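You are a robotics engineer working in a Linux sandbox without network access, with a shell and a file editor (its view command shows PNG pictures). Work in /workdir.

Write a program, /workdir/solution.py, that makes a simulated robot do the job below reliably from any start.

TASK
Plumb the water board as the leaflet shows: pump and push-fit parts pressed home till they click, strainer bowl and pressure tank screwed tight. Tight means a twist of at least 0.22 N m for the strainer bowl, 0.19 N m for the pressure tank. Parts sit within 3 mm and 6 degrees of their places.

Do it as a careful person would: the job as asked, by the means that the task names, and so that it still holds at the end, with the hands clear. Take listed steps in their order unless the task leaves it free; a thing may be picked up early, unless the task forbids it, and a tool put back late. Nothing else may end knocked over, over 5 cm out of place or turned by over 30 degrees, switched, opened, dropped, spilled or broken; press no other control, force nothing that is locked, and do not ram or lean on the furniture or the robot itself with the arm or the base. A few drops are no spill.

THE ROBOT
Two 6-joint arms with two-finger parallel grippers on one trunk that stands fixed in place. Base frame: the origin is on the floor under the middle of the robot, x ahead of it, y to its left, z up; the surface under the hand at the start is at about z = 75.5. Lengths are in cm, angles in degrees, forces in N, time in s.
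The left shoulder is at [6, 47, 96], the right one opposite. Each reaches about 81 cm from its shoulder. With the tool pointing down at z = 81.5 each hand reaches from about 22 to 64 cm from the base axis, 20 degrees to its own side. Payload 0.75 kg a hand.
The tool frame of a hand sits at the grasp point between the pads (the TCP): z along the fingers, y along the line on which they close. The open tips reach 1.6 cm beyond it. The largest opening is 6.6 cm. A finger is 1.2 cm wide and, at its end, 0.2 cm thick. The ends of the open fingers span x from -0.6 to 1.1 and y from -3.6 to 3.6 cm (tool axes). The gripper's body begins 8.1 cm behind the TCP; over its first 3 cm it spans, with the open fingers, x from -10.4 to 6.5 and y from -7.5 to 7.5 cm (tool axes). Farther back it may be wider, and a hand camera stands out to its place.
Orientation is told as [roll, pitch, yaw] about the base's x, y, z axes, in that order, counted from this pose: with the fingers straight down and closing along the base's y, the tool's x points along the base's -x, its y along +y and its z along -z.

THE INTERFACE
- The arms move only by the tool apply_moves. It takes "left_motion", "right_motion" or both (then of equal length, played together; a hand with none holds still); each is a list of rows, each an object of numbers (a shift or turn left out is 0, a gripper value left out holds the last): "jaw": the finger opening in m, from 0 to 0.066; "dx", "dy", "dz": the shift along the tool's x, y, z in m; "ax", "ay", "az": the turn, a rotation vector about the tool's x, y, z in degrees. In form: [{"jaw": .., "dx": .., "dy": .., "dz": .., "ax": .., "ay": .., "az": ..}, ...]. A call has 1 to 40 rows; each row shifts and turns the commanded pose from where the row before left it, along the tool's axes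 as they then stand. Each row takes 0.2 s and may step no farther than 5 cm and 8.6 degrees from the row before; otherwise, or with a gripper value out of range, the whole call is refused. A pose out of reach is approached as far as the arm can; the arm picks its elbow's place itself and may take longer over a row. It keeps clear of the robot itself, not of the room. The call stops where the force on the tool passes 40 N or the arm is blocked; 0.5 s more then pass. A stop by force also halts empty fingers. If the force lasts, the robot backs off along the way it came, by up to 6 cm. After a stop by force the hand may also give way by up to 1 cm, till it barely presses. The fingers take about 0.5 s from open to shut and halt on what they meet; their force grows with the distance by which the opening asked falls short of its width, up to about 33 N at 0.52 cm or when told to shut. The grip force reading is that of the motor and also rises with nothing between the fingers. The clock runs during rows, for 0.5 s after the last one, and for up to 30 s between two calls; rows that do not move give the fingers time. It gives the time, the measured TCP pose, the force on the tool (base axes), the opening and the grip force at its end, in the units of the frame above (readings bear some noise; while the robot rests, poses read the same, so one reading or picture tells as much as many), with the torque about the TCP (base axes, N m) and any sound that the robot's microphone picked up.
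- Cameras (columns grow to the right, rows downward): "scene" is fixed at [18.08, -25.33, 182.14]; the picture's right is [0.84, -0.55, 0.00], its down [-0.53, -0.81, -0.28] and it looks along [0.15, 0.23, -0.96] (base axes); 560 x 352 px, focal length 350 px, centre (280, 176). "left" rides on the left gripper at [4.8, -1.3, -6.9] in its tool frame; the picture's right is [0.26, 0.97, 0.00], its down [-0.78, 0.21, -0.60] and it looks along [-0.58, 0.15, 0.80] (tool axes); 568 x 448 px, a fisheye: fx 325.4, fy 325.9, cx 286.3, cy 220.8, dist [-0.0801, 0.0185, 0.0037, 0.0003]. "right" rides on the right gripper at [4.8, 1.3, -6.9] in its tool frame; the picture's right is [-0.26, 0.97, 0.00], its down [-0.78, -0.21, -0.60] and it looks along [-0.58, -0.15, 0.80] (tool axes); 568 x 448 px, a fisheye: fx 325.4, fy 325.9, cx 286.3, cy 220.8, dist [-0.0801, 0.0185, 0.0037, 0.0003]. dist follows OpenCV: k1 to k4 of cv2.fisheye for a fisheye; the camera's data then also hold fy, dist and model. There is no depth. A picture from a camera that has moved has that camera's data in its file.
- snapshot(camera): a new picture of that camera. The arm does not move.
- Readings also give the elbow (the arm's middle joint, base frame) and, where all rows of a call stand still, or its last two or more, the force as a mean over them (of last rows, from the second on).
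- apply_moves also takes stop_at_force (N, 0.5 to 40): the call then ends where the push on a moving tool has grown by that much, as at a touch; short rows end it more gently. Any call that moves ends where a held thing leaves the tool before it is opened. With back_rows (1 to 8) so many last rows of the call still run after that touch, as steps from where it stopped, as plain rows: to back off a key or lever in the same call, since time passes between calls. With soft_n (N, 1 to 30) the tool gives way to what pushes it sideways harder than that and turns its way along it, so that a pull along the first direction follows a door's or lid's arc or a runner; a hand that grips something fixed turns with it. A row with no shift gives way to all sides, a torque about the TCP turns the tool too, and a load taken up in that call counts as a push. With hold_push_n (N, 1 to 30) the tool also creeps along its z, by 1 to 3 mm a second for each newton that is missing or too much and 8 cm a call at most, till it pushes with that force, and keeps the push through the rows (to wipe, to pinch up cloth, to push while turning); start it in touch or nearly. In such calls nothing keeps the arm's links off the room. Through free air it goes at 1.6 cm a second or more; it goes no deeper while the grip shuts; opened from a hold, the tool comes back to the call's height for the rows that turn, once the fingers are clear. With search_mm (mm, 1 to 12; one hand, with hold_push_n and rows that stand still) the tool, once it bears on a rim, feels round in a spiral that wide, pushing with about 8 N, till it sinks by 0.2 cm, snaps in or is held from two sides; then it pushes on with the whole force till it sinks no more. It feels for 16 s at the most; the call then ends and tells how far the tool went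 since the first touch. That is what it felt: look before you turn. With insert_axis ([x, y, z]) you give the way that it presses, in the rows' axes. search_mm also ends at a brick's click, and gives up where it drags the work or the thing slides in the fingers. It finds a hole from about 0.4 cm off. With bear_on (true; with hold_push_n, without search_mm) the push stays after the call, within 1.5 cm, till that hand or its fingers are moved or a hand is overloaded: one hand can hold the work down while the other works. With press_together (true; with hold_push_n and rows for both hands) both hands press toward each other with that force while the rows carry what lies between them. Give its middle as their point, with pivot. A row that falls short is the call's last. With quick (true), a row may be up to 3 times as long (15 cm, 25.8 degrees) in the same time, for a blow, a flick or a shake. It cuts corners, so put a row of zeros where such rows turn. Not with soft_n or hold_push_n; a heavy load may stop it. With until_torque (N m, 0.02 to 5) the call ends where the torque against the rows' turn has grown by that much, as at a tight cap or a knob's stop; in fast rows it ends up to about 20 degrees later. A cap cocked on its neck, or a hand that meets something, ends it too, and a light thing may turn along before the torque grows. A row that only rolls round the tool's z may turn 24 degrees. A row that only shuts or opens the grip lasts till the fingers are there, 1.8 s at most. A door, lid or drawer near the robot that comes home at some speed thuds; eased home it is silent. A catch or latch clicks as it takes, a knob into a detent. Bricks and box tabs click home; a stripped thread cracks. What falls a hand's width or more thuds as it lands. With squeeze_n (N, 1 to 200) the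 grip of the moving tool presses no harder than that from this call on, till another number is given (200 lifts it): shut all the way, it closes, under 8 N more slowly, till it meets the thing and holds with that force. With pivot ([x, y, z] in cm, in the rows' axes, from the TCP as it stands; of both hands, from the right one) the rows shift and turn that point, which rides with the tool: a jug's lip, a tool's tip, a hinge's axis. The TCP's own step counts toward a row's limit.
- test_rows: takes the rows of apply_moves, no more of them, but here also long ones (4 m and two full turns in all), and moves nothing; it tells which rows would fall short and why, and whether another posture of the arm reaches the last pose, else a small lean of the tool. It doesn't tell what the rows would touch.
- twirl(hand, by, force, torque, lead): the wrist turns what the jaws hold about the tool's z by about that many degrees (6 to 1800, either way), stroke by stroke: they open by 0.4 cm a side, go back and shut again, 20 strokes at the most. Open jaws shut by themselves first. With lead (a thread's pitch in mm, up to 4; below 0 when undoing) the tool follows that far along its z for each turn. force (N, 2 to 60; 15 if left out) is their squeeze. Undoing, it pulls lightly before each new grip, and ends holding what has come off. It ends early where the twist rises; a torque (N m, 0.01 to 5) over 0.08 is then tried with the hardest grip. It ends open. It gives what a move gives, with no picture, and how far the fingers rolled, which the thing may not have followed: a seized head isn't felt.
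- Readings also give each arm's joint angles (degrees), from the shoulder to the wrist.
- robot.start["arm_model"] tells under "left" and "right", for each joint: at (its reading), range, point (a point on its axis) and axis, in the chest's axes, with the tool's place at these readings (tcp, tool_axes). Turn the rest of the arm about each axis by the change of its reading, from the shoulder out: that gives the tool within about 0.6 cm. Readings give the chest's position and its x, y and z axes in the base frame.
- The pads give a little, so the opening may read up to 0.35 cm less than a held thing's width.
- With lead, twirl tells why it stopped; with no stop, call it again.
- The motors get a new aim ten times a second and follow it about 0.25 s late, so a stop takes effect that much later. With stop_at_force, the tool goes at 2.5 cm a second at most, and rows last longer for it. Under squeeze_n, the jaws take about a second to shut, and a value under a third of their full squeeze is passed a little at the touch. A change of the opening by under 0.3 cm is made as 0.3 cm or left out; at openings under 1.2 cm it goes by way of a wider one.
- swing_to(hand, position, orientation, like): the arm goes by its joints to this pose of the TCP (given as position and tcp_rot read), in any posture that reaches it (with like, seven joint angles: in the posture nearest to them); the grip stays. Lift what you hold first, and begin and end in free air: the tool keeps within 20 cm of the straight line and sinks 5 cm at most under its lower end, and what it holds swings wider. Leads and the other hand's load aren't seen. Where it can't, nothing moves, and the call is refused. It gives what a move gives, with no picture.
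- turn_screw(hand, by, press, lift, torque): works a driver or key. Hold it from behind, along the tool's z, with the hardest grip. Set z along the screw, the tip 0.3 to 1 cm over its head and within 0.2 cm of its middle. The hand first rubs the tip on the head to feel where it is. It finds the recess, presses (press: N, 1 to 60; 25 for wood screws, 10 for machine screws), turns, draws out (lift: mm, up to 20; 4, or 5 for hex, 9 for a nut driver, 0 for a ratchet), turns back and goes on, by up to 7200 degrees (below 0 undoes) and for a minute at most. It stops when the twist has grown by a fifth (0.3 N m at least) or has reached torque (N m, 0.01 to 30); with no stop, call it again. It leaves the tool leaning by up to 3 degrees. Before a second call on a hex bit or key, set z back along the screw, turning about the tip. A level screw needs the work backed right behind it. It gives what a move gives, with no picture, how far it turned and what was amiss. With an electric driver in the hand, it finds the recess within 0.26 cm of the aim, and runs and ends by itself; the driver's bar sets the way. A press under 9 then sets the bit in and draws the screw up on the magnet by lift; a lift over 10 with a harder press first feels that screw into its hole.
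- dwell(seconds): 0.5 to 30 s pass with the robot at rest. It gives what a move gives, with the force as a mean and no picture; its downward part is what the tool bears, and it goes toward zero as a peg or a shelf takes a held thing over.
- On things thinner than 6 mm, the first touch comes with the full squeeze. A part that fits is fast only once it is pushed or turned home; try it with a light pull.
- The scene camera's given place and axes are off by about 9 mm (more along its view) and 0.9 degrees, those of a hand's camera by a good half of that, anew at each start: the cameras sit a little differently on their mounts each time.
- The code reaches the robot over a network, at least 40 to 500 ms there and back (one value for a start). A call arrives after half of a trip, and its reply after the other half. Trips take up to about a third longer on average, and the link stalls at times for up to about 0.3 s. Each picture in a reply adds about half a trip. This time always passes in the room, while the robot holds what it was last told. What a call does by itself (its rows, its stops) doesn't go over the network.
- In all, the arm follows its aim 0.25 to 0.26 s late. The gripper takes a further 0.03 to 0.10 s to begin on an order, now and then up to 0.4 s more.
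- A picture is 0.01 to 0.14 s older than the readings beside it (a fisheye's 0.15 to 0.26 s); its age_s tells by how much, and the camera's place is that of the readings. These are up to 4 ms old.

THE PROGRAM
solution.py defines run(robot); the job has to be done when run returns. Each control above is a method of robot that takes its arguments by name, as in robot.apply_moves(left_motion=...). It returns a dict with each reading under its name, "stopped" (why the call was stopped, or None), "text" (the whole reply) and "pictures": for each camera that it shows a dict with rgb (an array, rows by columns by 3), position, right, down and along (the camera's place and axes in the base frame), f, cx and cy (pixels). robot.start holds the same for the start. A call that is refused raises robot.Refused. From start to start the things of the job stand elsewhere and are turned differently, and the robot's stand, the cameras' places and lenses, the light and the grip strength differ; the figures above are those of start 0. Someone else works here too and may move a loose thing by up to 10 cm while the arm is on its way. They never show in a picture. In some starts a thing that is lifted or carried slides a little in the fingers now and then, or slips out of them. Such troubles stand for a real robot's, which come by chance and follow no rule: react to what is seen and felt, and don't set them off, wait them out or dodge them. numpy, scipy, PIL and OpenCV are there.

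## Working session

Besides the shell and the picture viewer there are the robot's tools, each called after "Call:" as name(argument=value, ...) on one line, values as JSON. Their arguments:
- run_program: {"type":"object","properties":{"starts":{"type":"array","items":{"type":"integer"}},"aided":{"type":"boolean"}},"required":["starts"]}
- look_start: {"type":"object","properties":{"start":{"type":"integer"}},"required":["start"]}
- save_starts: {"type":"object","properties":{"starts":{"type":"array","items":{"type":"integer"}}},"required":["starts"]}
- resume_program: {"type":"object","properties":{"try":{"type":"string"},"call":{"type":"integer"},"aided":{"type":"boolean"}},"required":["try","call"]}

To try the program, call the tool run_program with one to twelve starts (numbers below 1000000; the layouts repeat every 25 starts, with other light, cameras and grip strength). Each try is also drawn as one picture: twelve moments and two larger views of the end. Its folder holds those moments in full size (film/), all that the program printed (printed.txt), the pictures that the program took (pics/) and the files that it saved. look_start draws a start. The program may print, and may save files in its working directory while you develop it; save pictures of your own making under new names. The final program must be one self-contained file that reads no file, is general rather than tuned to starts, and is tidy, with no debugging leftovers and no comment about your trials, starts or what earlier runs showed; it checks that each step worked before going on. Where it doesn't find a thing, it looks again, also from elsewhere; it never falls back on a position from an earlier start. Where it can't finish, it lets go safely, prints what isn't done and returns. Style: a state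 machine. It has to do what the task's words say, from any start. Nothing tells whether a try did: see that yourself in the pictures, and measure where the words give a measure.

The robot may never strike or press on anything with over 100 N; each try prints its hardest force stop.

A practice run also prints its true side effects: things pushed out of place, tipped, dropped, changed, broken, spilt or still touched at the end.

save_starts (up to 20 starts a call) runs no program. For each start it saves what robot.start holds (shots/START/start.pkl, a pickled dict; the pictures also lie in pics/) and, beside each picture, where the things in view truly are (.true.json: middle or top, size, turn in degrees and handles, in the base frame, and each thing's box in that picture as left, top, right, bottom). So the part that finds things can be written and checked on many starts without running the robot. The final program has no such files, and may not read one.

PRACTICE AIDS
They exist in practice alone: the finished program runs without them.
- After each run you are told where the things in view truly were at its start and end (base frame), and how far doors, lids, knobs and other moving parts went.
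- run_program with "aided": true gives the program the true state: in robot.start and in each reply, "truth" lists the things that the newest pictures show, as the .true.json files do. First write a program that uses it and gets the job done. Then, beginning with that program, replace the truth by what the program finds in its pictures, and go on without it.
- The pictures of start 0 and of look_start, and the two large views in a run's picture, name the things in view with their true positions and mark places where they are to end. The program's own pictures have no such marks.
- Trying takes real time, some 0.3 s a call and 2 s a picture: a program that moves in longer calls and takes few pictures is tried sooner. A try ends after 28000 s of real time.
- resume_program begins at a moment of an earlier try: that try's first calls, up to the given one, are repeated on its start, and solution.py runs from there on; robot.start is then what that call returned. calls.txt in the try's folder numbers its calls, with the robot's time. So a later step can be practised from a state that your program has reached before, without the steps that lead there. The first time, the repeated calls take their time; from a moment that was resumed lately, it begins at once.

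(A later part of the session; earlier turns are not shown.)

```bash
cd /workdir && cat src/62_find.py src/35_jobs.py
```

```text
# ---------------------------------------------------------------- finding things

CELL, CORNER, CELLS = 0.6, np.array([18.0, -78.0, TABLE + 0.2]), (120, 260, 16)


def resting_poses(part):
    """The ways in which a part can rest on a level surface, with its middle over the origin."""
    points, tilts = part.shape.edges(part.shape.middle + 1000 * Y)[0] - part.shape.middle, np.arange(-2, 183, 2)
    poses = []
    for spin in np.arange(0, 360 / part.folds, 90) if part.folds else [0]:
        turns = turn(Y, tilts) @ turn(Z, spin)
        heights = -carry(turns, points)[..., 2].min(1)
        masses = heights + part.top_heavy * turns[:, 2, 2]
        for k in range(1, len(tilts) - 1):
            stable = masses[k] <= masses[max(k - 5, 0):k + 6].min()
            if stable and (spin == 0 or 0 < tilts[k] < 180) and not (part.two_ended and tilts[k] > 170):
                poses.append((heights[k], shift(0, 0, heights[k]) @ turns[k] @ shift(-part.shape.middle)))
    lowest = min(height for height, _ in poses)
    return [rest for k, (height, rest) in enumerate(poses) if k == 0 or height < 1.5 * lowest]


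def swatches(body, count=40):
    """Points spread just under a body's upper surface, and their colours."""
    spots = np.c_[grid(*2 * [np.linspace(-1, 1, 41) * body.shape.reach]), np.zeros(41 * 41)]
    found = []
    for way in [Z] + [unit(Z + side) for side in (X, Y, -X, -Y)]:
        eye = body.middle + 100 * way
        rays = unit(carry(frame(way, X + Y, body.middle), spots) - eye)
        depth, colour, _, index = cast([body], eye, rays)
        found.append(np.c_[eye + rays[index == 0] * (depth[index == 0, None] + 0.3), colour[index == 0]])
    found = np.vstack(found)
    return np.hsplit(found[np.random.default_rng(0).choice(len(found), count)], 2)


def alike(tones, wanted, paler=1.0, richer=1.0):
    """How much each tone is like the wanted one, or a paler or richer shade of it, from 0 to 1."""
    hues, hue = tones[..., 1:], wanted[..., 1:]
    miss = hues - hue * np.clip(dot(hues, hue) / (dot(hue, hue) + 1e-6), paler, richer)[..., None]
    spread = 0.14 + 0.15 * norm(hue - tone(WOOD)[1:])
    return np.exp(-0.5 * (dot(miss, miss) / spread ** 2 + ((tones[..., 0] - wanted[..., 0]) / 0.45) ** 2))


class Survey:
    """A set of views, searched for things that aren't among the known bodies.

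    A thing has to stand out from surroundings that are span cells wide.
    """

    def __init__(self, views, known, span=25):
        self.views, self.known, self.span, self.volumes = views, known, span, {}

    def evidence(self):
        """For each view: its tones, how unexplained they are, the cells that it sees and their pixels."""
        centres, evidence = CORNER + CELL * np.indices(CELLS).reshape(3, -1).T, []
        for view in self.views:
            columns, rows = view.size // 3
            pixels = grid(np.arange(rows), np.arange(columns))[:, ::-1] * 3 + 1
            rays = view.rays(pixels)
            depth, colour, _, index = cast([*self.known, *view.hand], view.position, rays)
            tones = tone(cv2.resize(view.rgb[:3 * rows, :3 * columns], (columns, rows), interpolation=cv2.INTER_AREA))
            tones, level = tones.reshape(-1, 3), (view.on_level(pixels, TABLE) - CORNER) / CELL
            wood = (index < 0) & ((level > 0) & (level < CELLS))[:, :2].all(1) & (norm(tones - tone(WOOD)) < 0.7)
            if wood.sum() > 100:
                tones = tones - np.median(tones[wood], 0) + tone(WOOD)
            at = view.project(centres)
            cells = np.flatnonzero(view.shows(at))
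            at = (at[cells] // 3).astype(np.int32) @ np.array([1, columns], np.int32)
            free = norm(centres[cells] - view.position) < depth[at] + 0.5
            evidence.append((tones, 1 - alike(tones, tone(colour)), cells[free].astype(np.int32), at[free]))
        return evidence

    def volume(self, colour):
        """For each cell, how well the views agree that something new of this colour stands out there."""
        if colour not in self.volumes:
            total, count = np.zeros(np.prod(CELLS), np.float32), np.full(np.prod(CELLS), 0.5, np.float32)
            for tones, new, cells, at in self.evidence:
                total[cells] += (alike(tones, tone(colour), 0.7, 1.5) * new)[at]
                count[cells] += 1
            agreed = (total / count).reshape(CELLS)
            self.volumes[colour] = (agreed - cv2.blur(agreed, (self.span, self.span))).ravel()
        return self.volumes[colour]

    def floor(self):
        """The columns of cells in which a loose thing may rest, and the point on which it rests in each."""
        places = np.indices(CELLS[:2]).reshape(2, -1).T
        spots = np.c_[CORNER[:2] + CELL * places, np.full(len(places), TABLE)]
        free = (np.abs(spots - self.known[0].position - (7, 0, 0)) < (27, 60, 9)).all(1)
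        for body in self.known:
            if body.name in ('board', 'rack', 'holder'):
                spots[body.distance(spots + 0.5 * Z, 1.0) < 0, 2] = body.position[2]
            elif body.name in ('leaflet', 'wall'):
                free &= body.distance(spots + Z, 1.0) > 0.7
        return places[free], spots[free]

    def guesses(self, part, count):
        """The poses at rest at which the part's colours agree best with the views."""
        places, spots = self.floor
        strides = np.array([CELLS[1] * CELLS[2], CELLS[2], 1])
        starts = places @ strides[:2] + np.round((spots[:, 2] - TABLE) / CELL).astype(int)
        chosen = []
        for rest in resting_poses(part):
            points, colours = swatches(Body('guess', part.shape, rest))
            low = points[:, 2] < 7
            volumes = [self.volume(tuple(colour)) for colour in colours[low]]
            weights = np.minimum(norm(tone(colours[low]) - tone(WOOD)), 1) ** 2
            found, yaws = [], np.arange(0, 360, 15) if part.folds or abs(rest[2, 2]) < 0.99 else [0]
            for yaw in yaws:
                jumps = np.round((carry(turn(Z, yaw), points[low]) - 0.2 * Z) / CELL).astype(int)
                jumps[:, 2] = np.maximum(jumps[:, 2], 0)
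                scores = np.average([volume.take(starts + jump, mode='clip')
                                     for volume, jump in zip(volumes, jumps @ strides)], 0, weights)
                for _ in range(3 if len(yaws) > 1 else 20):
                    best = scores.argmax()
                    found.append((scores[best], shift(spots[best]) @ turn(Z, yaw) @ rest))
                    scores[norm(places - places[best]) < 2 / CELL] = -1
            chosen += [item for item in sorted(found, key=lambda item: -item[0])[:24] if self.is_free(part, item[1])]
        best = max([score for score, _ in chosen], default=0)
        judged = [self.glance(part, guess, score / best) for score, guess in chosen if score > 0.25 * best]
        chosen = []
        for _, guess in sorted(judged, key=lambda item: -item[0]):
            if len(chosen) < count and all(unlikeness(part, guess, other) > 0.3 * part.shape.reach for other in chosen):
                chosen.append(guess)
        return chosen

    def is_free(self, part, guess):
        """Whether no known body takes the space that the part needs at this pose."""
        marks, core = carry(guess, part.shape.marks), carry(guess, part.shape.middles)
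        return all(np.mean(body.distance(marks, 0.0) < -0.4) < 0.1 and np.mean(body.distance(core, 0.0) < -0.3) < 0.25
                   for body in self.known)

    def glance(self, part, guess, colours):
        """A quick rating of a guess by its edges, and the guess shifted to where they agree best."""
        part.pose = guess
        poses = translations(grid(steps(0.6, 0.2), steps(0.6, 0.2), [0])) @ guess
        scores = np.zeros(len(poses))
        for view in self.showing(part)[:3]:
            scores += best_pose(view, part, [], poses, 2.5, 50)
        return scores.max() / 3 + 0.2 * colours, poses[scores.argmax()]

    def showing(self, body):
        """The views that show the body past the fingers, the nearest first."""
        marks, shown = carry(body.pose, body.shape.marks[:12]), []
        for view in sorted(self.views, key=lambda view: norm(view.position - body.middle)):
            inside = view.shows(view.project(marks))
            if len(shown) < 8 and inside.mean() > 0.3:
                clear = cast(view.hand, view.position, unit(marks - view.position))[0] > norm(marks - view.position)
                shown += [view] * bool((inside & clear).mean() > 0.4)
        return shown

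    def nearest(self, body, count):
        """The views that show most of the body's edges."""
        return sorted(self.showing(body), key=lambda view: -Outline(view, body, self.known).weights.sum())[:count]

    def check(self, body, guess, doubt):
        """Fits the body from the guess on; tells the share of its edges that were found."""
        body.pose = guess
        views = [copy.copy(view) for view in self.nearest(body, 4)]
        fit = Fit(views, [body], {body: doubt} | dict.fromkeys(views, CAMERA), self.known, spreads=(8, 4, 2.5, 1.5))
        share, count = fit.support()
        return share * count / (count + 5), body.pose

    def find_stand(self, stand, around):
        """Searches the neighbourhood of a pose for one of the big things that stay on the table."""
        stand.pose = around
        poses = np.concatenate([translations(grid(steps(12, 0.8), steps(12, 0.8), [0])) @ around @ turn(Z, yaw)
                                for yaw in steps(20, 4)])
        scores, found = sum(best_pose(view, stand, self.known, poses, 6, 100) for view in self.nearest(stand, 3)), []
        for _ in range(3):
            guess = poses[np.argmax(scores)]
            scores = scores * (norm(poses[:, :3, 3] - guess[:3, 3]) > 2)
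            found.append(self.check(stand, guess, stiffness((0.05, 0.05, 4), (1, 1, 0.05))))
        share, stand.pose = max(found, key=lambda item: item[0])
        return share

    def find_at_home(self, part, home):
        """Tells whether the part is where its stand keeps it."""
        share, _ = self.check(part, home, stiffness((0.3, 0.3, 10), 0.3))
        part.pose, part.leans = levelled(part, home), False
        return share > part.faint

    def find_part(self, part):
        """Tries the part wherever its colours show; tells the share of its edges at the best place."""
        doubt = stiffness((5, 5, 12), (0.8, 0.8, 0.3))
        found = [(*self.check(part, guess, doubt), guess) for guess in self.guesses(part, 4)]
        found = [item for item in found if self.is_free(part, item[1])]
        share, leaning, guess = max(found, key=lambda item: item[0], default=(0, None, None))
        if leaning is None:
            part.pose = None
            return 0
        upright = swing(carry(leaning, part.shape.middle), leaning[:3, :3] @ guess[2, :3], Z) @ leaning
        part.leans = self.check(part, upright, stiffness((0.2, 0.2, 12), (0.8, 0.8, 0.3)))[0] < share - 0.06
        part.pose = leaning if part.leans else levelled(part, guess)
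        return share


def levelled(part, rest):
    """The part's pose, brought to the height that it has when it rests on its support."""
    return shift(0, 0, carry(rest, part.shape.middle)[2] - part.middle[2]) @ part.pose


def unlikeness(part, a, b):
    """How far the part's ends lie apart between two poses, apart from turns that don't show."""
    ends = part.shape.middle + part.shape.reach * np.array([Z, -Z, X * (part.folds == 1), Y * (part.folds == 1)])
    gap = norm(carry(a, ends) - carry(b, ends)).max()
    return max(gap, part.shape.reach * norm(np.cross(a[:3, 1], b[:3, 1]))) if part.folds == 2 else gap


def homes(part, rack, holder):
    """The poses in which the two stands keep a part."""
    colour = part.name.split()[0]
    places = {'ring': (rack, -4.5, 0.5, 0.8, 0), 'bowl': (rack, -11.5, 4, 0, 0), 'tank': (holder, 4, -4, -1, 0),
              'long link': (holder, -6, 0, -1.7, 0), 'short link': (holder, 3.25, 4.5, -1.7, 90),
              f'{colour} riser': (rack, 3.5, {'blue': -5.2, 'red': 5.2}.get(colour, 0), -1.8, 0),
              f'{colour} valve': (rack, 11.5, {'red': -5.2, 'green': 5.2}.get(colour, 0), 0, 0)}
    if part.name not in places:
        return []
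    stand, x, y, z, yaw = places[part.name]
    return [stand.pose @ shift(x, y, z) @ turn(Z, yaw)]
# ---------------------------------------------------------------- parts, their grips and their seats

PAD = np.array([0.4, 0.0, 0.9])          # the middle of the finger pads, in the tool frame
LEANS, SPINS = np.arange(0, 181, 10), np.arange(0, 360, 10)

FIX, PASS, SHIFT = range(3)              # what a grip is good for at best: fixing a part, handing it over, or moving it
ASKEW, ENDWISE = (-30, 30), (75, 105)


class Handle(typing.NamedTuple):
    """A round stretch of a part where it may be gripped.

    bite is how far the fingertips pass its middle, and play how much wider they open. In a tight
    spot the grip may slide along it, and close at a slant in the given range. With a radius it is
    the wall of a ring round the axis. With a rise the hand comes down to it more steeply than it points.
    """

    middle: tuple
    axis: np.ndarray
    diameter: float
    bite: float = 0.7
    cost: float = 0
    use: int = FIX
    slide: float = 0
    slant: tuple = (-4, 4)
    play: float = 1.4
    radius: float = 0
    rise: float = 0

    @property
    def opening(self):
        return min(self.diameter + self.play, OPEN)


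def grip_poses(handle, spin, lean, roll, bite, slide=0, slant=0, shove=0):
    """Poses of the tool in the part's frame.

    shove is how far off their middle the pads take it. Each number may be an array.
    """
    def along(axis, lengths):
        return translations(np.atleast_1d(lengths)[:, None] * axis)

    return (frame(handle.axis, across(handle.axis)[0], handle.middle) @ along(Z, slide) @ turn(Z, spin)
            @ shift(handle.radius * Y) @ turn(X, slant) @ turn(Y, 180 - lean) @ turn(Z, roll)
            @ along(X, shove - PAD[0]) @ along(Z, bite - FINGERTIP))


class Part(Body):
    """A loose part.

    seat is its place in the board's frame, depth how far it sinks into that place, and joint how it
    is fixed there; once it has sunk in by sink, it stays there by itself. folds tells how often it
    looks the same in a full turn about its z; 0 means round. faint is the share of its edges that
    shows at least, and top_heavy how far its centre of mass lies over its middle.
    """

    def __init__(self, name, shape, seat, depth, joint, handles, folds=0, pinch=(0, 200), weight=0.2, two_ended=False,
                 faint=0.4, sink=0.5, push=24, top_heavy=0):
        super().__init__(name, shape)
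        self.seat, self.depth, self.joint, self.handles = seat, depth, joint, handles
        self.folds, self.pinch, self.weight, self.two_ended = folds, pinch, weight, two_ended
        self.faint, self.sink, self.push, self.top_heavy = faint, sink, push * (joint == 'push'), top_heavy
        self.leans, self.entered, self.fitted = False, False, False
        self.turned, self.setbacks, self.bar = 0, 0, faint

    def grips(self):
        """The grips that close squarely on the middle of a handle, with the spins about it side by side."""
        kinds = [(h, lean, roll) for h in self.handles if h.use != SHIFT for lean in LEANS for roll in (0, 180)]
        return Grips(self, np.concatenate([grip_poses(h, SPINS, lean, roll, h.bite) for h, lean, roll in kinds]),
                     [h for h, _, _ in kinds for _ in SPINS], 1 if self.folds else len(SPINS))

    @property
    def sole(self):
        """Points round the part's lower end."""
        return self.shape.marks[self.shape.marks[:, 2] < 0.1]

    @property
    def broad(self):
        return np.ptp(self.sole, axis=0).max() > 6

    def holds(self, width, handle):
        """Whether fingers that stop at this width have the handle between them."""
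        return max(0.4 * handle.diameter, self.pinch[0] + 0.05) < width < handle.diameter + 0.4


class Grips:
    """Ways to hold a part, as tool poses in its frame. Runs of stride grips differ by a spin that doesn't show."""

    def __init__(self, part, poses, handles, stride=1):
        self.poses, self.handles, self.stride = poses, handles, stride
        self.widths, self.openings, self.costs, self.uses, self.rises = np.array(
            [(h.diameter, h.opening, h.cost, h.use, h.rise) for h in handles], float).reshape(-1, 5).T
        for width, opening in set(zip(self.widths, self.openings)):
            chosen = np.flatnonzero((self.widths == width) & (self.openings == opening))
            for jaw, back in ((width + 0.3, 0), (opening, 0), (opening, 1.5), (opening, 3)):
                balls = placed(self.poses[chosen[::stride]] @ shift(0, 0, -back), hand_balls(jaw))
                gaps = part.shape.distance(balls[..., :3].reshape(-1, 3), 4.0).reshape(balls.shape[:2]) - balls[..., 3]
                self.costs[chosen[np.repeat(gaps.min(1), stride) < 0]] = np.inf

    def beside(self, grip, width, wanted=True):
        """The cost of each grip for a second hand, while a first one holds the part with this grip."""
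        costs = np.full(len(self.costs), np.inf)
        first = placed(grip, np.vstack([hand_balls(width), finger_balls(width + 1)]))
        for second in np.unique(self.widths):
            chosen = np.flatnonzero(np.isfinite(self.costs) & (self.widths == second) & wanted
                                    & (angle(self.poses[:, :3, 2], grip[:3, 2]) > 45))
            for part in np.array_split(chosen, len(chosen) // 100 + 1):
                balls = placed(self.poses[part], np.vstack([hand_balls(second), finger_balls(second + 1.4)]))
                costs[part] = tightness(ball_gaps(balls, first) - 0.15) * 2
        return costs


def make_parts():
    """The parts in the leaflet's order."""
    def port(name, z):
        return shift(MANIFOLD_X, PORTS[name], z)

    def link(name, span, colour, seat):
        handles = [Handle((0, 0, 4.05), Y, 1.16, 0.9, slide=span / 2 - 2.9, slant=ASKEW)]
        for y in (-span / 2, span / 2):
            handles += [Handle((0, y, 3.2), Z, 2.06, 0.7, 1, PASS, 1.0, (-15, 15)),
                        Handle((0, y, 0.7), Z, 1.16, 0.7, 1, PASS, 0.3, ASKEW),
                        Handle((0, y - np.sign(y), 4.05), Y, 2.06, 0.7, 1, SHIFT, 0.8, (-15, 15))]
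        return Part(name, link_shape(span, colour), seat, 1.7, 'push', handles, folds=2)

    stem = PORT_TOP - 1.72
    parts = [
        Part('pump', pump_shape(), shift(*CRADLE, 0), 0.8, 'push',
             [Handle((0, 0.2, 3.68), Y, 4.88, 1.2, slide=0.5), Handle((0, -4.5, 3.68), Y, 4.88, 1.2, 8, SHIFT, 2)],
             folds=1, weight=5.5, faint=0.28, sink=0.12, push=38),
        Part('ring', ring_shape(), shift(*STRAINER, 2.22), 1.7, 'drop',
             [Handle((0, 0, 0.2), Z, 0.4, bite, cost, radius=2.32) for bite, cost in ((0.45, 0), (0.14, 6))],
             pinch=(0, 12), two_ended=True, sink=1.25),
        Part('screen', screen_shape(), shift(*STRAINER, 2.6), 0.9, 'set',
             [Handle((0, 0, 3.2), Z, 2.3, slide=0.4), Handle((0, 0, 0.8), Z, 2.3, 0.7, 1, PASS, 0.4),
              Handle((0, 0, 2), Z, 4.0, 0.7, 2, SHIFT, 0, ENDWISE)], pinch=(0, 8), two_ended=True, sink=0.45),
        Part('bowl', bowl_shape(), shift(*STRAINER, 2.5), 1.0, 'screw', [Handle((0, 0, 3.2), Z, 4.7, 1.0, slide=0.5)],
             pinch=(3.6, 200), faint=0.3, sink=-0.2),
        link('short link', 7.5, BLACK, shift(MANIFOLD_X - 3.75, PORTS['link'], stem) @ turn(Z, 90)),
        link('long link', 9.0, PAINTS['blue'], shift(OUTLET[0], OUTLET[1] - 4.5, stem)),
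        Part('tank', tank_shape(), port('tank', 3.03), 1.05, 'screw',
             [Handle((0, 0, z), Z, 5.58, 1.2, cost, slide=0.7) for z, cost in ((9.3, 0.5), (7.0, 0), (4.5, 1))]
             + [Handle((0, 0, 0.45), Z, 1.56, 0.9, 8, SHIFT, 0.15, (-10, 10)),
                Handle((0, 0, 12.95), Z, 0.84, 0.9, 9, SHIFT, 0, (-10, 10))], weight=2.2, sink=0.2),
        Part('stop', stop_shape(), port('stop', stem), 1.7, 'push',
             [Handle((0, 0, 2.85), Z, 1.8, 0.45, slant=(-15, 15)),
              Handle((0, 0, 0.55), Z, 1.18, 0.5, 1, PASS, 0.2, ASKEW),
              Handle((0, 0, 1.65), Z, 3.3, 0.55, 2, SHIFT, 0, ENDWISE)], faint=0.33),
        Part('gauge', gauge_shape(), port('gauge', stem), 1.7, 'push',
             [Handle((0, 0, 3.8), Z, 4.2, 0.8, slide=0.3), Handle((0, 0, 0.8), Z, 1.16, 0.7, 1, PASS, 0.3)],
             weight=0.6, faint=0.3, top_heavy=1.1)]
    parts += [Part(f'{colour} riser', riser_shape(PAINTS[colour]), port(colour, stem), 1.7, 'push',
                   [Handle((0, 0, 4.6), Z, 1.18, 0.9, slide=0.8), Handle((0, 0, 3.4), Z, 1.18, 0.9, 0.5, slant=ASKEW),
                    Handle((0, 0, 1.4), Z, 1.18, 0.9, 0.5, PASS, 0.8)], two_ended=True)
              for colour in ('green', 'red', 'blue')]
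    parts += [Part(f'{colour} valve', valve_shape(PAINTS[colour]), port(colour, stem + 4.5), 1.7, 'push',
                   [Handle((0, 0, 4.5), Z, 2.16, 0.8, slide=0.4), Handle((0, 0, 1.1), Z, 2.16, 0.7, 1, PASS, 0.4)],
                   folds=1)
              for colour in ('green', 'red', 'blue')]
    return parts
```

```bash
cd /workdir && cat src/50_arm.py src/55_rig.py
```

```text
# ---------------------------------------------------------------- the arms

UPPER_ARM, FOREARM, HAND, BEND = np.hypot(30, 6), 30.0, 19.97, np.degrees(np.arctan2(30, 6))
FINGERS_DOWN = np.diag([-1.0, 1.0, -1.0])
WRIST_TO_TOOL = shift(HAND, 0, 0) @ turn(Y, -90) @ pose(FINGERS_DOWN)
JOINT_LIMITS = np.array([(-100, -85, 17, -165, 14, -168), (110, 71.3, 152, 165, 112, 168)], float)
PLAY = np.array([0.13, 0.65, 0.3, 0.08, 0.25, 0.17])           # degrees that friction holds each idle joint back
COMPLIANCE = np.array([0.27, 0.3, 0.19, 1.2, 0.6, 2.5])        # degrees that each joint gives per N m
ERROR_SPREAD = np.array([0.8, 0.4, 0.7, 2.8, 1.8, 2.4, 0.5, 0.3, 0.3, 0.3, 0.3, 0.2, 0.2, 0.08, 0.08, 0.08])
SHOULDER = np.eye(6)[1]
OPEN, FINGERTIP = 6.6, 1.6


def finger_shape(side):
    blade = [(x, side * y, z) for z, xs, ys in ((1.6, (-0.085, 0.955), (0, 0.01)), (-4, (-1.97, 2.05), (0.48, 2.59)))
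             for x in xs for y in ys]
    return Shape([Hull(blade, BLACK), Rod((1.6, side * 0.54, -4), (1.6, side * 2.6, -4), 0.6, BLACK, trust=-1),
                  box((-2.6, 2.4), (side * 0.7, side * 3.3), (-9, -3.95), BLACK, trust=-1)], 0.12)


FINGERS = {side: finger_shape(side) for side in (-1, 1)}


def finger_bodies(tool, width):
    return [Body('finger', shape, tool @ shift(0, side * width / 2, 0)) for side, shape in FINGERS.items()]


PALM = Shape([box((-2.6, 2.6), (-7.5, 7.5), (-12, -8), BLACK, trust=-1),
              box((2.6, 6.5), (-3, 3), (-12, -6.9), BLACK, trust=-1),
              Rod((0, 0, -9), (0, 0, -23), 3.6, BLACK, trust=-1)])


def finger_balls(width):
    """Balls (x, y, z, radius) that fill both fingers, in the tool frame."""
    balls = []
    for z in (1.5, 1.0, 0.4, -0.3, -1.2, -2.3, -3.6, -5.2, -7.0):
        back = 1.6 - z
        radius = min(0.08 + 0.16 * back, 1.15)
        xs = np.linspace(max(-0.085 - 0.336 * back, -2.7) + radius, 0.955 + 0.21 * back - radius, 3)
        balls += [(x, side * (width / 2 + 0.07 * back + radius), z, radius) for x in xs for side in (-1, 1)]
    return np.array(balls)


PALM_BALLS = np.array([(x, y, z, 1.1) for x in (-1.7, 1.7) for y in (-6.7, 6.7) for z in (-9, -10.6)]
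                      + [(0, y, -9.9, 2.4) for y in (-5.7, -2.85, 0, 2.85, 5.7)]
                      + [(4.7, -1, -8, 2.1), (4.7, 1, -8, 2.1), (3.2, 0, -11, 2.3),
                         (-8.2, -0.9, -12, 2.9), (-8.2, 0.9, -12, 2.9), (-4.2, 0, -13, 2.7),
                         (0, 0, -13.5, 3.4), (0, 0, -17, 3.3), (0, 0, -20, 3.8)])


def hand_balls(width):
    return np.vstack([finger_balls(width), PALM_BALLS])


def placed(poses, balls):
    centres = carry(poses, balls[:, :3])
    return np.concatenate([centres, np.broadcast_to(balls[:, 3:], centres.shape[:-1] + (1,))], -1)


class Arm:
    """Kinematics of one arm. Joint angles are as read; poses are true unless they are called nominal."""

    def __init__(self, side, start):
        self.side, self.sign = side, 1 if side == 'right' else -1
        self.shoulder = np.array(start['chest position']) + (5.97, -47 * self.sign, 0.03)
        self.error = np.zeros(len(ERROR_SPREAD))
        self.load, self.grip, self.handle, self.bias = None, None, None, np.eye(4)
        self.read(start)
        self.trim, self.tried = np.zeros(6), []
        self.guess_aim()
        self.stated_mount = inverse(self.nominal(self.joints)) @ View(start['pictures'][side]).pose
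        self.mount = self.stated_mount

    def read(self, reply):
        joints = np.delete(reply[f'{self.side}_joint angles'], 2)
        position = self.nominal(joints)[:3, 3]
        rates = self.jacobian(joints, position)[3:]
        miss = reply[f'{self.side}_position'] - position
        self.joints = joints + rates.T @ np.linalg.solve(rates @ rates.T + 0.1 * np.eye(3), miss)
        self.width = reply[f'{self.side}_width']
        self.force = np.array(reply[f'{self.side}_contact_force'])
        self.torque = np.array(reply[f'{self.side}_ft_torque'])
        self.follow()

    def follow(self):
        """Keeps the load with the hand."""
        if self.load:
            self.load.pose = self.tool @ inverse(self.grip)

    def _links(self, joints):
        q = np.moveaxis(np.asarray(joints, float), -1, 0)
        upper = shift(self.shoulder) @ turn(Z, self.sign * q[0]) @ turn(Y, q[1] - BEND)
        elbow = upper @ shift(UPPER_ARM, 0, 0) @ turn(Y, q[2] - 90 + BEND)
        wrist = elbow @ shift(FOREARM, 0, 0) @ turn(X, self.sign * q[3])
        return elbow, wrist, wrist @ turn(Y, q[4]) @ turn(X, self.sign * q[5]) @ WRIST_TO_TOOL

    def nominal(self, joints):
        return self._links(joints)[2]

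    def nominal_joints(self, tools):
        hand = tools @ inverse(WRIST_TO_TOOL)
        wrist = hand[..., :3, 3] - self.shoulder
        reach = norm(wrist)
        rise = np.degrees(np.arcsin(wrist[..., 2] / reach))
        upper, lower = (np.degrees(np.arccos(np.clip((a * a + reach ** 2 - b * b) / (2 * a * reach), -1, 1)))
                        for a, b in ((UPPER_ARM, FOREARM), (FOREARM, UPPER_ARM)))
        m = inverse(turn(Z, heading(wrist)) @ turn(Y, lower - rise)) @ hand
        wrist_angles = np.degrees([self.sign * np.arctan2(m[..., 1, 0], -m[..., 2, 0]),
                                   np.arccos(np.clip(m[..., 0, 0], -1, 1)),
                                   self.sign * np.arctan2(m[..., 0, 1], m[..., 0, 2])])
        return np.stack([self.sign * heading(wrist), BEND - rise - upper, 90 - BEND + upper + lower, *wrist_angles], -1)

    def _ends(self, error):
        """How the arm's foot and its hand sit differently from the drawing."""
        foot = nudged(shift(self.shoulder), np.r_[error[9:11], 0, error[6:9]]) @ shift(-self.shoulder)
        return foot, nudged(np.eye(4), np.r_[error[11:13], 0, error[13:16]])

    def forward(self, joints, error=None):
        error = self.error if error is None else error
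        foot, hand = self._ends(error)
        return foot @ self.nominal(joints + error[:6]) @ hand

    def solve(self, tools):
        foot, hand = self._ends(self.error)
        return self.nominal_joints(inverse(foot) @ tools @ inverse(hand)) - self.error[:6]

    @property
    def tool(self):
        return self.forward(self.joints)

    @staticmethod
    def slack(joints):
        """Degrees left to the nearest joint limit."""
        return np.minimum(joints - JOINT_LIMITS[0], JOINT_LIMITS[1] - joints).min(-1)

    def jacobian(self, joints, point):
        """The turn of the hand (degrees) and the shift of a point on it for a degree at each joint."""
        elbow, wrist, tool = self._links(joints)
        axes = np.array([self.sign * Z, elbow[:3, 1], elbow[:3, 1], self.sign * wrist[:3, 0], wrist[:3, 1],
                         self.sign * tool[:3, 2]])
        origins = np.array([self.shoulder, self.shoulder, elbow[:3, 3]] + 3 * [wrist[:3, 3]])
        return np.c_[axes, np.radians(np.cross(axes, point - origins))].T

    def give(self, joints, force, point, torque=(0, 0, 0)):
        """How far the aim must lie beyond the joints for the hand to exert this force and torque."""
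        return COMPLIANCE * (np.r_[torque, np.degrees(force) / 100] @ self.jacobian(joints, point))

    def softness(self, point, axis):
        """How far a point of the hand gives along the axis for each newton."""
        return axis @ self.jacobian(self.joints, point)[3:] @ self.give(self.joints, axis, point)

    def arc(self, point):
        """How a point of the hand moves as the shoulder sinks by a degree."""
        return self.jacobian(self.joints, point)[3:, 1]

    def sag(self, joints):
        """How far the weight of the arm and its load bends each joint."""
        tool = self.nominal(joints)
        own = np.array([0, -0.25 - 0.025 * norm(tool[:2, 3] - self.shoulder[:2]), -0.2, 0, -0.1, 0])
        return own + self.give(joints, (self.load.weight if self.load else 0) * Z, tool[:3, 3])

    def lag(self, joints):
        """How far the aim lies beyond the joints at rest, friction aside."""
        return self.sag(joints) + self.trim

    def guess_aim(self):
        self.aim, self.aim_known = self.joints + self.lag(self.joints), False

    @property
    def play(self):
        """Degrees that friction holds each joint back; at the shoulder it grows with the weight."""
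        return PLAY + 0.36 * SHOULDER * np.abs(self.sag(self.joints))

    @property
    def strain(self):
        """How far the aim pulls each joint against its friction and against what the hand touches."""
        return self.aim - self.joints - self.lag(self.joints)

    def learn(self, slid):
        """Corrects the lag after a move in free air. slid is the way of each joint that has just slid slowly."""
        excess = self.strain - np.where(slid, self.play * slid, np.clip(self.strain, -self.play, self.play))
        self.trim = np.clip(self.trim + 0.3 * excess, -0.9, 0.9)

    def staleness(self, tools):
        """A cost for tool poses that are like those already tried with this part."""
        cost = np.zeros(tools.shape[:-2])
        for tool in self.tried:
            turned = np.degrees(np.arccos(np.clip(((tools[..., :3, :3] * tool[:3, :3]).sum((-2, -1)) - 1) / 2, -1, 1)))
            cost += 5 * np.exp(-(turned / 25) ** 2 - (norm(tools[..., :3, 3] - tool[:3, 3]) / 5) ** 2)
        return cost

    def balls(self, joints, width):
        """Balls that fill the hand and the arm at each of a stack of postures."""
        forearm = placed(self._links(joints)[0], np.array([(x, 0, 0, 3.6) for x in (0, 6, 12, 18, 24)]))
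        return np.concatenate([placed(self.forward(joints), hand_balls(width)), forearm], -2)

    def rows_to(self, aims, pace=1.0):
        """Rows that take the aim through these postures, none longer than pace times the limit."""
        rows = []
        for aim in aims:
            count = max(1, int(np.ceil(norm(aim - self.aim) / 30 / pace)))
            while True:
                poses = self.nominal(self.aim + np.linspace(0, 1, count + 1)[:, None] * (aim - self.aim))
                steps = inverse(poses[:-1]) @ poses[1:]
                turns = Rotation.from_matrix(steps[:, :3, :3]).as_rotvec(degrees=True)
                excess = max(norm(steps[:, :3, 3]).max() / 4.9, norm(turns).max() / 8.5) / pace
                if excess <= 1:
                    break
                count = max(count + 1, int(count * excess))
            rows += [dict(zip(('dx', 'dy', 'dz', 'ax', 'ay', 'az'), map(float, (*step[:3, 3] / 100, *rotation))))
                     for step, rotation in zip(steps, turns)]
            self.aim = aim
        return rows
# ---------------------------------------------------------------- moving among things

HOME = np.array([10, -25, 115, 0, 70, 0], float)
TRUNK = np.array([15.0, 82.0])           # the upper front edge of the robot's body: x and z


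class Trouble(Exception):
    """A step can't go on as planned."""


class Halted(Trouble):
    """The robot has cut a move short."""


class NoWay(Trouble):
    """There is no clear way to a place."""


class Twisted(Halted):
    """A turning hand has met the torque at which it was to stop."""


def ball_gaps(balls, others):
    """The smallest gap between each set of balls and one other set."""
    gaps = cdist(balls[..., :3].reshape(-1, 3), others[:, :3]) - others[:, 3]
    return (gaps.min(1).reshape(balls.shape[:-1]) - balls[..., 3]).min(-1)


class Rig:
    """Both arms, the things around them, and the moves that keep clear of those."""

    def __init__(self, robot):
        self.robot = robot
        self.left, self.right = self.arms = [Arm(side, robot.start) for side in ('left', 'right')]
        self.bodies = []
        self.heard = ''

    def other(self, arm):
        return self.right if arm is self.left else self.left

    # -- clearance

    @contextlib.contextmanager
    def minding(self, space):
        """Keeps the arms out of a space in which things may stand unseen."""
        self.bodies.append(space)
        try:
            yield
        finally:
            self.bodies.remove(space)

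    def gaps(self, balls, skip=(), within=3.0):
        """The smallest gap between each set of balls and the trunk, the table or the things on it."""
        flat = balls.reshape(-1, 4)
        trunk = norm(np.maximum(flat[:, [0, 2]] - TRUNK, 0)) - 3.5
        gaps = np.minimum(np.minimum(flat[:, 2] - TABLE, trunk) - flat[:, 3], within)
        for body in self.bodies:
            if body.pose is not None and body not in skip:
                near = np.flatnonzero(norm(flat[:, :3] - body.middle) - flat[:, 3] < body.shape.reach + gaps)
                if len(near):
                    gaps[near] = body.distance(flat[near, :3], gaps[near] + flat[near, 3]) - flat[near, 3]
        return gaps.reshape(balls.shape[:-1]).min(-1)

    def clearance(self, arm, postures, width, skip=()):
        """The gap between an arm with its load and everything else, at each of a stack of postures."""
        balls, other = arm.balls(postures, width), self.other(arm)
        if arm.load:
            marks = np.c_[carry(inverse(arm.grip), arm.load.shape.marks), np.zeros(len(arm.load.shape.marks))]
            balls = np.concatenate([balls, placed(arm.forward(postures), marks)], -2)
        gaps = self.gaps(balls, [arm.load, *skip])
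        return gaps if other in skip else np.minimum(gaps, ball_gaps(balls, other.balls(other.joints, other.width)))

    def room(self, arm):
        """The same where the arm is now."""
        return self.clearance(arm, arm.joints[None], arm.width)[0]

    # -- calls

    def play(self, arm, rows, **options):
        """Plays the rows; raises Trouble if the robot stops short."""
        for first in range(0, len(rows), 40):
            reply = self.robot.apply_moves(**{f'{arm.side}_motion': rows[first:first + 40]}, **options)
            self.hear(arm, reply)
            if any('dx' in row for row in rows) and any('out of reach' in key for key in reply):
                arm.guess_aim()
                raise Halted(f'the {arm.side} arm fell short')

    def hear(self, arm, reply):
        self.heard += reply.get('heard') or ''
        for each in self.arms:
            each.read(reply)
        if reason := reply['stopped']:
            for each in self.arms:
                each.guess_aim()
            raise (Twisted if 'torque' in reason else Halted)(f'the {arm.side} arm {reason}')

    def fix_aim(self, arm):
        """Tells the arm its aim outright if that is in doubt and there is room, as rows only ever shift it."""
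        if arm.aim_known and (np.abs(arm.strain) < arm.play + 1.2)[:3].all() or self.room(arm) < 1:
            return
        aim = arm.joints + arm.lag(arm.joints)
        tool = arm.nominal(aim)
        angles = Rotation.from_matrix(tool[:3, :3] @ FINGERS_DOWN).as_euler('xyz', degrees=True)
        with contextlib.suppress(self.robot.Refused):
            reply = self.robot.swing_to(hand=arm.side, position=tool[:3, 3].tolist(), orientation=angles.tolist(),
                                        like=np.insert(arm.joints, 2, 0).tolist())
            self.hear(arm, reply)
            arm.aim, arm.aim_known = aim, True

    def move(self, arm, postures, pace=1.0, jaw=None, push=0, **options):
        """Moves through the postures, leading each joint by what its friction holds back, and pushing down so hard."""
        aims, here, lead = [], arm.joints, np.clip(arm.strain, -arm.play, arm.play)
        for posture in postures:
            extra = arm.give(posture, -push * Z, arm.nominal(posture)[:3, 3])
            way = posture - here + extra
            wanted = np.where(np.abs(way) > 0.03, arm.play * np.sign(way), lead)
            if pace < 0.5 and np.abs(wanted - lead).max() > 0.6:
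                aims.append(here + arm.lag(here) + 0.15 * lead + 0.85 * wanted)
            aims.append(posture + arm.lag(posture) + wanted + extra)
            here, lead = posture, wanted
        rows, before = arm.rows_to(aims, pace), arm.joints
        if jaw is not None:
            rows[max(len(rows) // 2, len(rows) - 4)]['jaw'] = jaw / 100
        self.play(arm, rows + [{}] * (pace > 0.1), **options, **({'quick': True} if pace > 1 else {}))
        return np.sign(lead) * ((arm.joints - before) * np.sign(lead) > 0.15)

    def line(self, arm, goal, pace=0.2):
        """Moves the tool straight to the goal."""
        start, step = arm.tool, offset(arm.tool, goal)
        count = int(np.ceil(max(norm(step[3:]) / 2.5, norm(step[:3]) / 8, 0.1)))
        postures = arm.solve(np.array([nudged(start, step * (k + 1) / count) for k in range(count)]))
        if arm.slack(postures).min() < -4:
            raise NoWay('a straight move is out of reach')
        self.move(arm, postures, pace)

    def nudge(self, arm, goal, point, axis, pace=0.08):
        """One small step that brings a point of the hand to where the goal has it; tells which joints slid.

        The shoulder is slow to reverse, so it keeps its way where a slight tilt or a slight miss
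        along the axis allows it.
        """
        at = carry(arm.tool, point)
        miss = np.r_[offset(arm.tool, goal)[:3], carry(goal, point) - at]
        weights = np.zeros((6, 6))
        weights[:3, :3] = np.eye(3) / 0.6
        weights[3:, 3:] = np.eye(3) / 0.03 - np.outer(axis, axis) * (1 / 0.03 - 1 / 0.12)
        matrix, options = weights @ arm.jacobian(arm.joints, at), []
        for free in ([0, 1, 2, 3, 4, 5], [0, 2, 3, 4, 5]):
            step = np.zeros(6)
            step[free] = np.linalg.lstsq(np.vstack([matrix[:, free], np.eye(len(free)) / 3]),
                                         np.r_[weights @ miss, np.zeros(len(free))], rcond=None)[0]
            options.append((norm(matrix @ step - weights @ miss) ** 2 + 5 * (step[1] * arm.strain[1] < 0), step))
        return self.move(arm, [arm.joints + min(options, key=lambda option: option[0])[1]], pace)

    def settle(self, arm, goal, point=PAD, axis=Z, within=0.06, tries=5):
        """Nudges the hand in free air till the point is at its goal, above all across the axis."""
        for _ in range(tries):
            miss = carry(goal, point) - carry(arm.tool, point)
            trace('settle', miss=miss, tilt=apart(arm.tool, goal)[1], strain=arm.strain, trim=arm.trim)
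            if norm(np.cross(miss, axis)) < within and abs(miss @ axis) < 0.25 and apart(arm.tool, goal)[1] < 1.2:
                return
            slid = self.nudge(arm, goal, point, axis)
            miss = carry(goal, point) - carry(arm.tool, point)
            if norm(miss - 0.5 * max(miss[2], 0) * Z) > 1.1:
                raise Trouble(f'something is in the way of the {arm.side} arm')
            arm.learn(slid)

    def creep(self, arm, goal, point, axis, stride, pace=0.08):
        """Advances along the axis to the goal in short steps that keep the course; False if something is in the way."""
        def left():
            return (carry(goal, point) - carry(arm.tool, point)) @ axis

        mark, lag = left(), max(6 * arm.softness(carry(arm.tool, point), axis), 0.25)
        while left() > 0.15:
            mark = max(mark - stride if mark > 1.3 * stride else min(mark - 0.15, 0), left() - max(stride, 1.2 * lag))
            slid = self.nudge(arm, shift(-mark * axis) @ goal, point, axis, pace)
            trace('creep', mark=mark, miss=carry(shift(-mark * axis) @ goal, point) - carry(arm.tool, point), F=arm.force, lag=lag)
            if left() > mark + lag or (axis[2] < -0.9 and arm.force[2] > 11 and left() > mark + 0.1):
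                return False
            if left() < mark + 0.15:
                arm.learn(slid)
        return True

    def sink(self, arm, point, by):
        """Lowers a point of the hand by so much, or till it touches.

        Only the shoulder moves: the other joints would do so in jerks.
        """
        level, aim = carry(arm.tool, point)[2] - by, arm.aim - arm.strain
        aim[1] += arm.play[1]
        while arm.strain[1] < arm.play[1] + 0.6 and (at := carry(arm.tool, point))[2] > level:
            aim = aim + SHOULDER * min((level - at[2]) / arm.arc(at)[2] + 0.05, 0.3)
            self.play(arm, arm.rows_to([aim], 0.08) + [{}])
            trace('sink', left=carry(arm.tool, point)[2] - level, strain=arm.strain)

    def grip(self, arm, jaw, squeeze=200):
        """Works the fingers, and waits till they are at rest."""
        for _ in range(8):
            before = arm.width
            self.play(arm, [{'jaw': jaw / 100}] + [{}] * (1 if squeeze > 8 else 4), squeeze_n=squeeze)
            if squeeze > 8 or abs(arm.width - before) < 0.04:
                return

    def bear(self, arm, goal, force, point, pace=0.12):
        """Aims at the goal, and so far beyond it that the point of the hand pushes down with the force."""
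        posture = arm.solve(goal)
        push = arm.give(posture, -force * Z, carry(goal, point))
        lead = arm.play * np.clip((posture - arm.joints + push) / 0.1, -1, 1)
        self.play(arm, arm.rows_to([posture + arm.lag(posture) + lead + push], pace) + [{}])

    # -- routes

    def travel(self, arm, goal, jaw=None):
        """Goes to the posture by a clear route, after the other arm has made way if need be."""
        other, ends = self.other(arm), arm.joints + np.linspace(0.2, 1, 9)[:, None] * (goal - arm.joints)
        if not other.load and ball_gaps(arm.balls(ends, OPEN), other.balls(other.joints, other.width)).min() < 2:
            self.park(other)
        self.go(arm, goal, jaw)

    def go(self, arm, goal, jaw=None):
        """Takes a roomy route if there is one, by way of the arm's home if need be; else a narrow one slowly."""
        self.fix_aim(arm)
        width = max(arm.width, jaw or 0)
        for margin, pace in ((2.5, 0.8 if arm.load else 1.0), (1.5, 0.45), (0.7, 0.25)):
            for stops in ([arm.joints, goal], [arm.joints, HOME, goal]):
                legs = [self.route(arm, np.array(ends), width, margin) for ends in zip(stops, stops[1:])]
                if all(leg is not None for leg in legs):
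                    self.move(arm, np.vstack(legs), pace, jaw)
                    return self.fix_aim(arm)
        raise NoWay(f'no clear route for the {arm.side} arm')

    @staticmethod
    def waypoints(arm, ends):
        """Postures behind, above and round both ends of a route, and high over its middle."""
        random, lifts = np.random.default_rng(0), np.array([(0, -1, 0, 0, 0.5, 0), (0, -1.5, 1, 0, 0.3, 0)])
        backs = translations(np.outer((3, 6, 10, 16), -Z))
        found = [arm.solve(tool @ backs) for tool in arm.forward(ends)]
        found += [ends + size * lift for size in (4, 8, 14, 22, 32) for lift in lifts]
        found += [ends + random.normal(size=(2, 6)) * 5 + random.uniform(0, 12) * lifts[1] for _ in range(14)]
        found += [ends.mean(0) + random.normal(size=(12, 6)) * 15 + 35 * lifts[1]]
        return np.clip(np.vstack(found), *JOINT_LIMITS)

    def route(self, arm, ends, width, margin):
        """The shortest way between two postures that keeps the margin, except near its ends."""
        tips, room = arm.forward(ends)[:, :3, 3], self.clearance(arm, ends, width)

        def clear(postures):
            away = norm(arm.forward(postures)[:, None, :3, 3] - tips)
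            wanted = np.minimum((np.minimum(room, 0.6 * margin) - 0.15 + 0.06 * margin * away).min(1), margin)
            return self.clearance(arm, postures, width) >= wanted

        @functools.cache
        def passable(first, last):
            shares = np.linspace(0, 1, int(np.ceil(lengths[first, last] / 2)) + 2)[1:-1, None]
            return clear(nodes[first] + shares * (nodes[last] - nodes[first])).all()

        nodes = self.waypoints(arm, ends)
        nodes = np.vstack([ends, nodes[clear(nodes)]])
        lengths = np.abs(nodes - nodes[:, None]) @ (1.2, 1.2, 0.9, 0.3, 0.4, 0.2) + 2
        for _ in range(150):
            onward, path = dijkstra(lengths, indices=1, return_predecessors=True)[1], [0]
            if onward[0] < 0:
                break
            while path[-1] != 1:
                path.append(onward[path[-1]])
            blocked = next((edge for edge in zip(path, path[1:]) if not passable(*edge)), None)
            if not blocked:
                return nodes[path[1:]]
            lengths[blocked] = lengths[blocked[::-1]] = np.inf
        return None

    @staticmethod
    def is_parked(arm):
        return np.abs(arm.joints - HOME)[:3].max() < 5

    def park(self, arm):
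        """Draws the arm up and out of the other's way."""
        if not self.is_parked(arm):
            self.go(arm, HOME)
```

```bash
cd /workdir && cat runs/047_start217/printed.txt | cut -c1-160 | head -30; ls runs/047_start217/ck | head -80 | tr '\n' ' '; cat tmp/w.py; cat tmp/ld.py; cat tmp/t1.py
```

```text
0.pkl 1000.pkl 1004.pkl 1006.pkl 1016.pkl 1017.pkl 1018.pkl 1028.pkl 103.pkl 1031.pkl 1032.pkl 1042.pkl 107.pkl 1082.pkl 1091.pkl 1092.pkl 1093.pkl 1098.pkl 1107.pkl 1108.pkl 1113.pkl 1115.pkl 1124.pkl 1125.pkl 1126.pkl 1130.pkl 1140.pkl 1141.pkl 1145.pkl 1147.pkl 1158.pkl 1159.pkl 1160.pkl 1164.pkl 1174.pkl 1175.pkl 1179.pkl 1181.pkl 119.pkl 1191.pkl 1192.pkl 1193.pkl 1197.pkl 120.pkl 1208.pkl 1209.pkl 121.pkl 1215.pkl 1217.pkl 1228.pkl 1229.pkl 1230.pkl 1234.pkl 1246.pkl 1247.pkl 1252.pkl 1254.pkl 126.pkl 1265.pkl 1266.pkl 1267.pkl 1271.pkl 1281.pkl 1282.pkl 1286.pkl 1288.pkl 1300.pkl 1301.pkl 1302.pkl 1307.pkl 1315.pkl 1316.pkl 1320.pkl 1322.pkl 138.pkl 139.pkl 141.pkl 145.pkl 154.pkl 155.pkl import sys,re,json
# w.py RUN start from to [regex-to-drop]: merged log + moves
run,s,a,b=sys.argv[1],sys.argv[2],int(sys.argv[3]),int(sys.argv[4]); drop=sys.argv[5] if len(sys.argv)>5 else 'anchor|creep|sink'; mv=len(sys.argv)>6
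d=f'runs/{run}_start{s}'; out=[]
if mv:
  for l in open(d+'/aims.txt'):
    r=json.loads(l)
    if a<=r[0]<=b: q=r[4][:2]+r[4][3:]; out.append((r[0],0,f"{r[0]} >{r[1][0]} {r[2]} {r[9]}/{r[10]} q{','.join(f'{x:.0f}' for x in q)} a-q {','.join(f'{x-y:.1f}' for x,y in zip(r[3],q))}"+('' if r[7] else ' ?')+(' STOP' if r[-1] else '')))
for l in open(d+'/log.txt'):
    m=re.match(r' *(\d+) (.*)',l)
    if m and a<=int(m[1])<=b and not re.match(drop,m[2]):
        l=l.strip()
        l=re.sub(r'handle=Handle\(middle=(\([^)]*\)).*?diameter=([\d.]{1,4}).*?use=(\d).*?rise=([\d.]{1,3})?[^ ]*',r'h\1 d\2 u\3 r\4',l.replace('np.float64(',''))
        l=re.sub(r' tilt=\[(\S+) (\S+) \S+\]',lambda m:f' t{float(m[1]):.1f},{float(m[2]):.1f}',l)
        l=re.sub(r' F=\[(\S+) (\S+) (\S+)\]',lambda m:' F'+','.join(f'{float(x):.0f}' for x in m.groups()),l)
        l=re.sub(r'T=\[\S+ \S+ (\S+)\]',r'Tz\1',l); l=re.sub(r' s=$','',l)
        l=re.sub(r'(strain|trim|step|q)=\[([^]]*)\]',lambda m:m[1][:3]+'='+','.join(f'{float(x):.1f}' for x in m[2].split()),l)
        l=re.sub(r'\b0\.(\d)',r'.\1',l); l=re.sub(r' t=\S+ cpu.*|xy=|share=|the |; commanded.*| \(the readings.*','',l)
        out.append((int(m[1]),1,l[:150]))
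for o in sorted(out,key=lambda o:o[:2]): print(o[2])
import sys; sys.path.insert(0,'dev')
from wrap import *
import types; m=types.ModuleType('exp'); sys.modules['exp']=m
class J(Job): pass
m.J=J
def load(run,n): return pickle.load(open(f'runs/{run}/ck/{n}.pkl','rb'))[0]
import sys; sys.path.insert(0,'tmp')
from ld import *
def chain(job,p):
    pl=job.planner; out=[]
    for a in job.rig.arms: a.tried=[]
    for k in range(5):
        t=time.process_time(); arm,g,h=pl.pick_for(p); w=pl.way_on(arm,g,h,Outlook(pl,p)); arm.tried.append(p.pose@g)
        out.append(f"{arm.side[0]}{'FPS'[h.use]}{'*' if h.play<1 else ''}{angle(g[:3,2],-Z):.0f} {w.kind}{w.cost:.0f}"+(f"@{w.place[:2,3].round()}t{angle(w.place[:3,2],Z):.0f}" if w.kind=='lay' else '')+f" ({time.process_time()-t:.0f}s)")
        if w.kind!='lay': break
        p.pose=w.place
    return out,w
if __name__=='__main__':
  for n in map(int,sys.argv[1:]):
    job=load('041_start17',n); print(chain(job,job.part)[0])
```

```bash
cd /workdir && cat runs/047_start218/printed.txt | cut -c1-160 | head -30; ls runs/047_start218/ck | head -80 | tr '\n' ' '
```

```text
0.pkl 101.pkl 112.pkl 115.pkl 123.pkl 125.pkl 134.pkl 135.pkl 136.pkl 140.pkl 153.pkl 157.pkl 172.pkl 173.pkl 174.pkl 178.pkl 189.pkl 190.pkl 192.pkl 196.pkl 206.pkl 207.pkl 208.pkl 212.pkl 221.pkl 222.pkl 225.pkl 257.pkl 259.pkl 269.pkl 270.pkl 271.pkl 291.pkl 292.pkl 309.pkl 310.pkl 314.pkl 328.pkl 331.pkl 336.pkl 338.pkl 347.pkl 348.pkl 349.pkl 353.pkl 365.pkl 368.pkl 373.pkl 375.pkl 386.pkl 387.pkl 388.pkl 392.pkl 400.pkl 401.pkl 404.pkl 42.pkl 491.pkl 493.pkl 498.pkl 503.pkl 513.pkl 514.pkl 525.pkl 526.pkl 536.pkl 537.pkl 547.pkl 548.pkl 558.pkl 559.pkl 569.pkl 570.pkl 580.pkl 581.pkl 591.pkl 592.pkl 602.pkl 603.pkl 614.pkl 
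```

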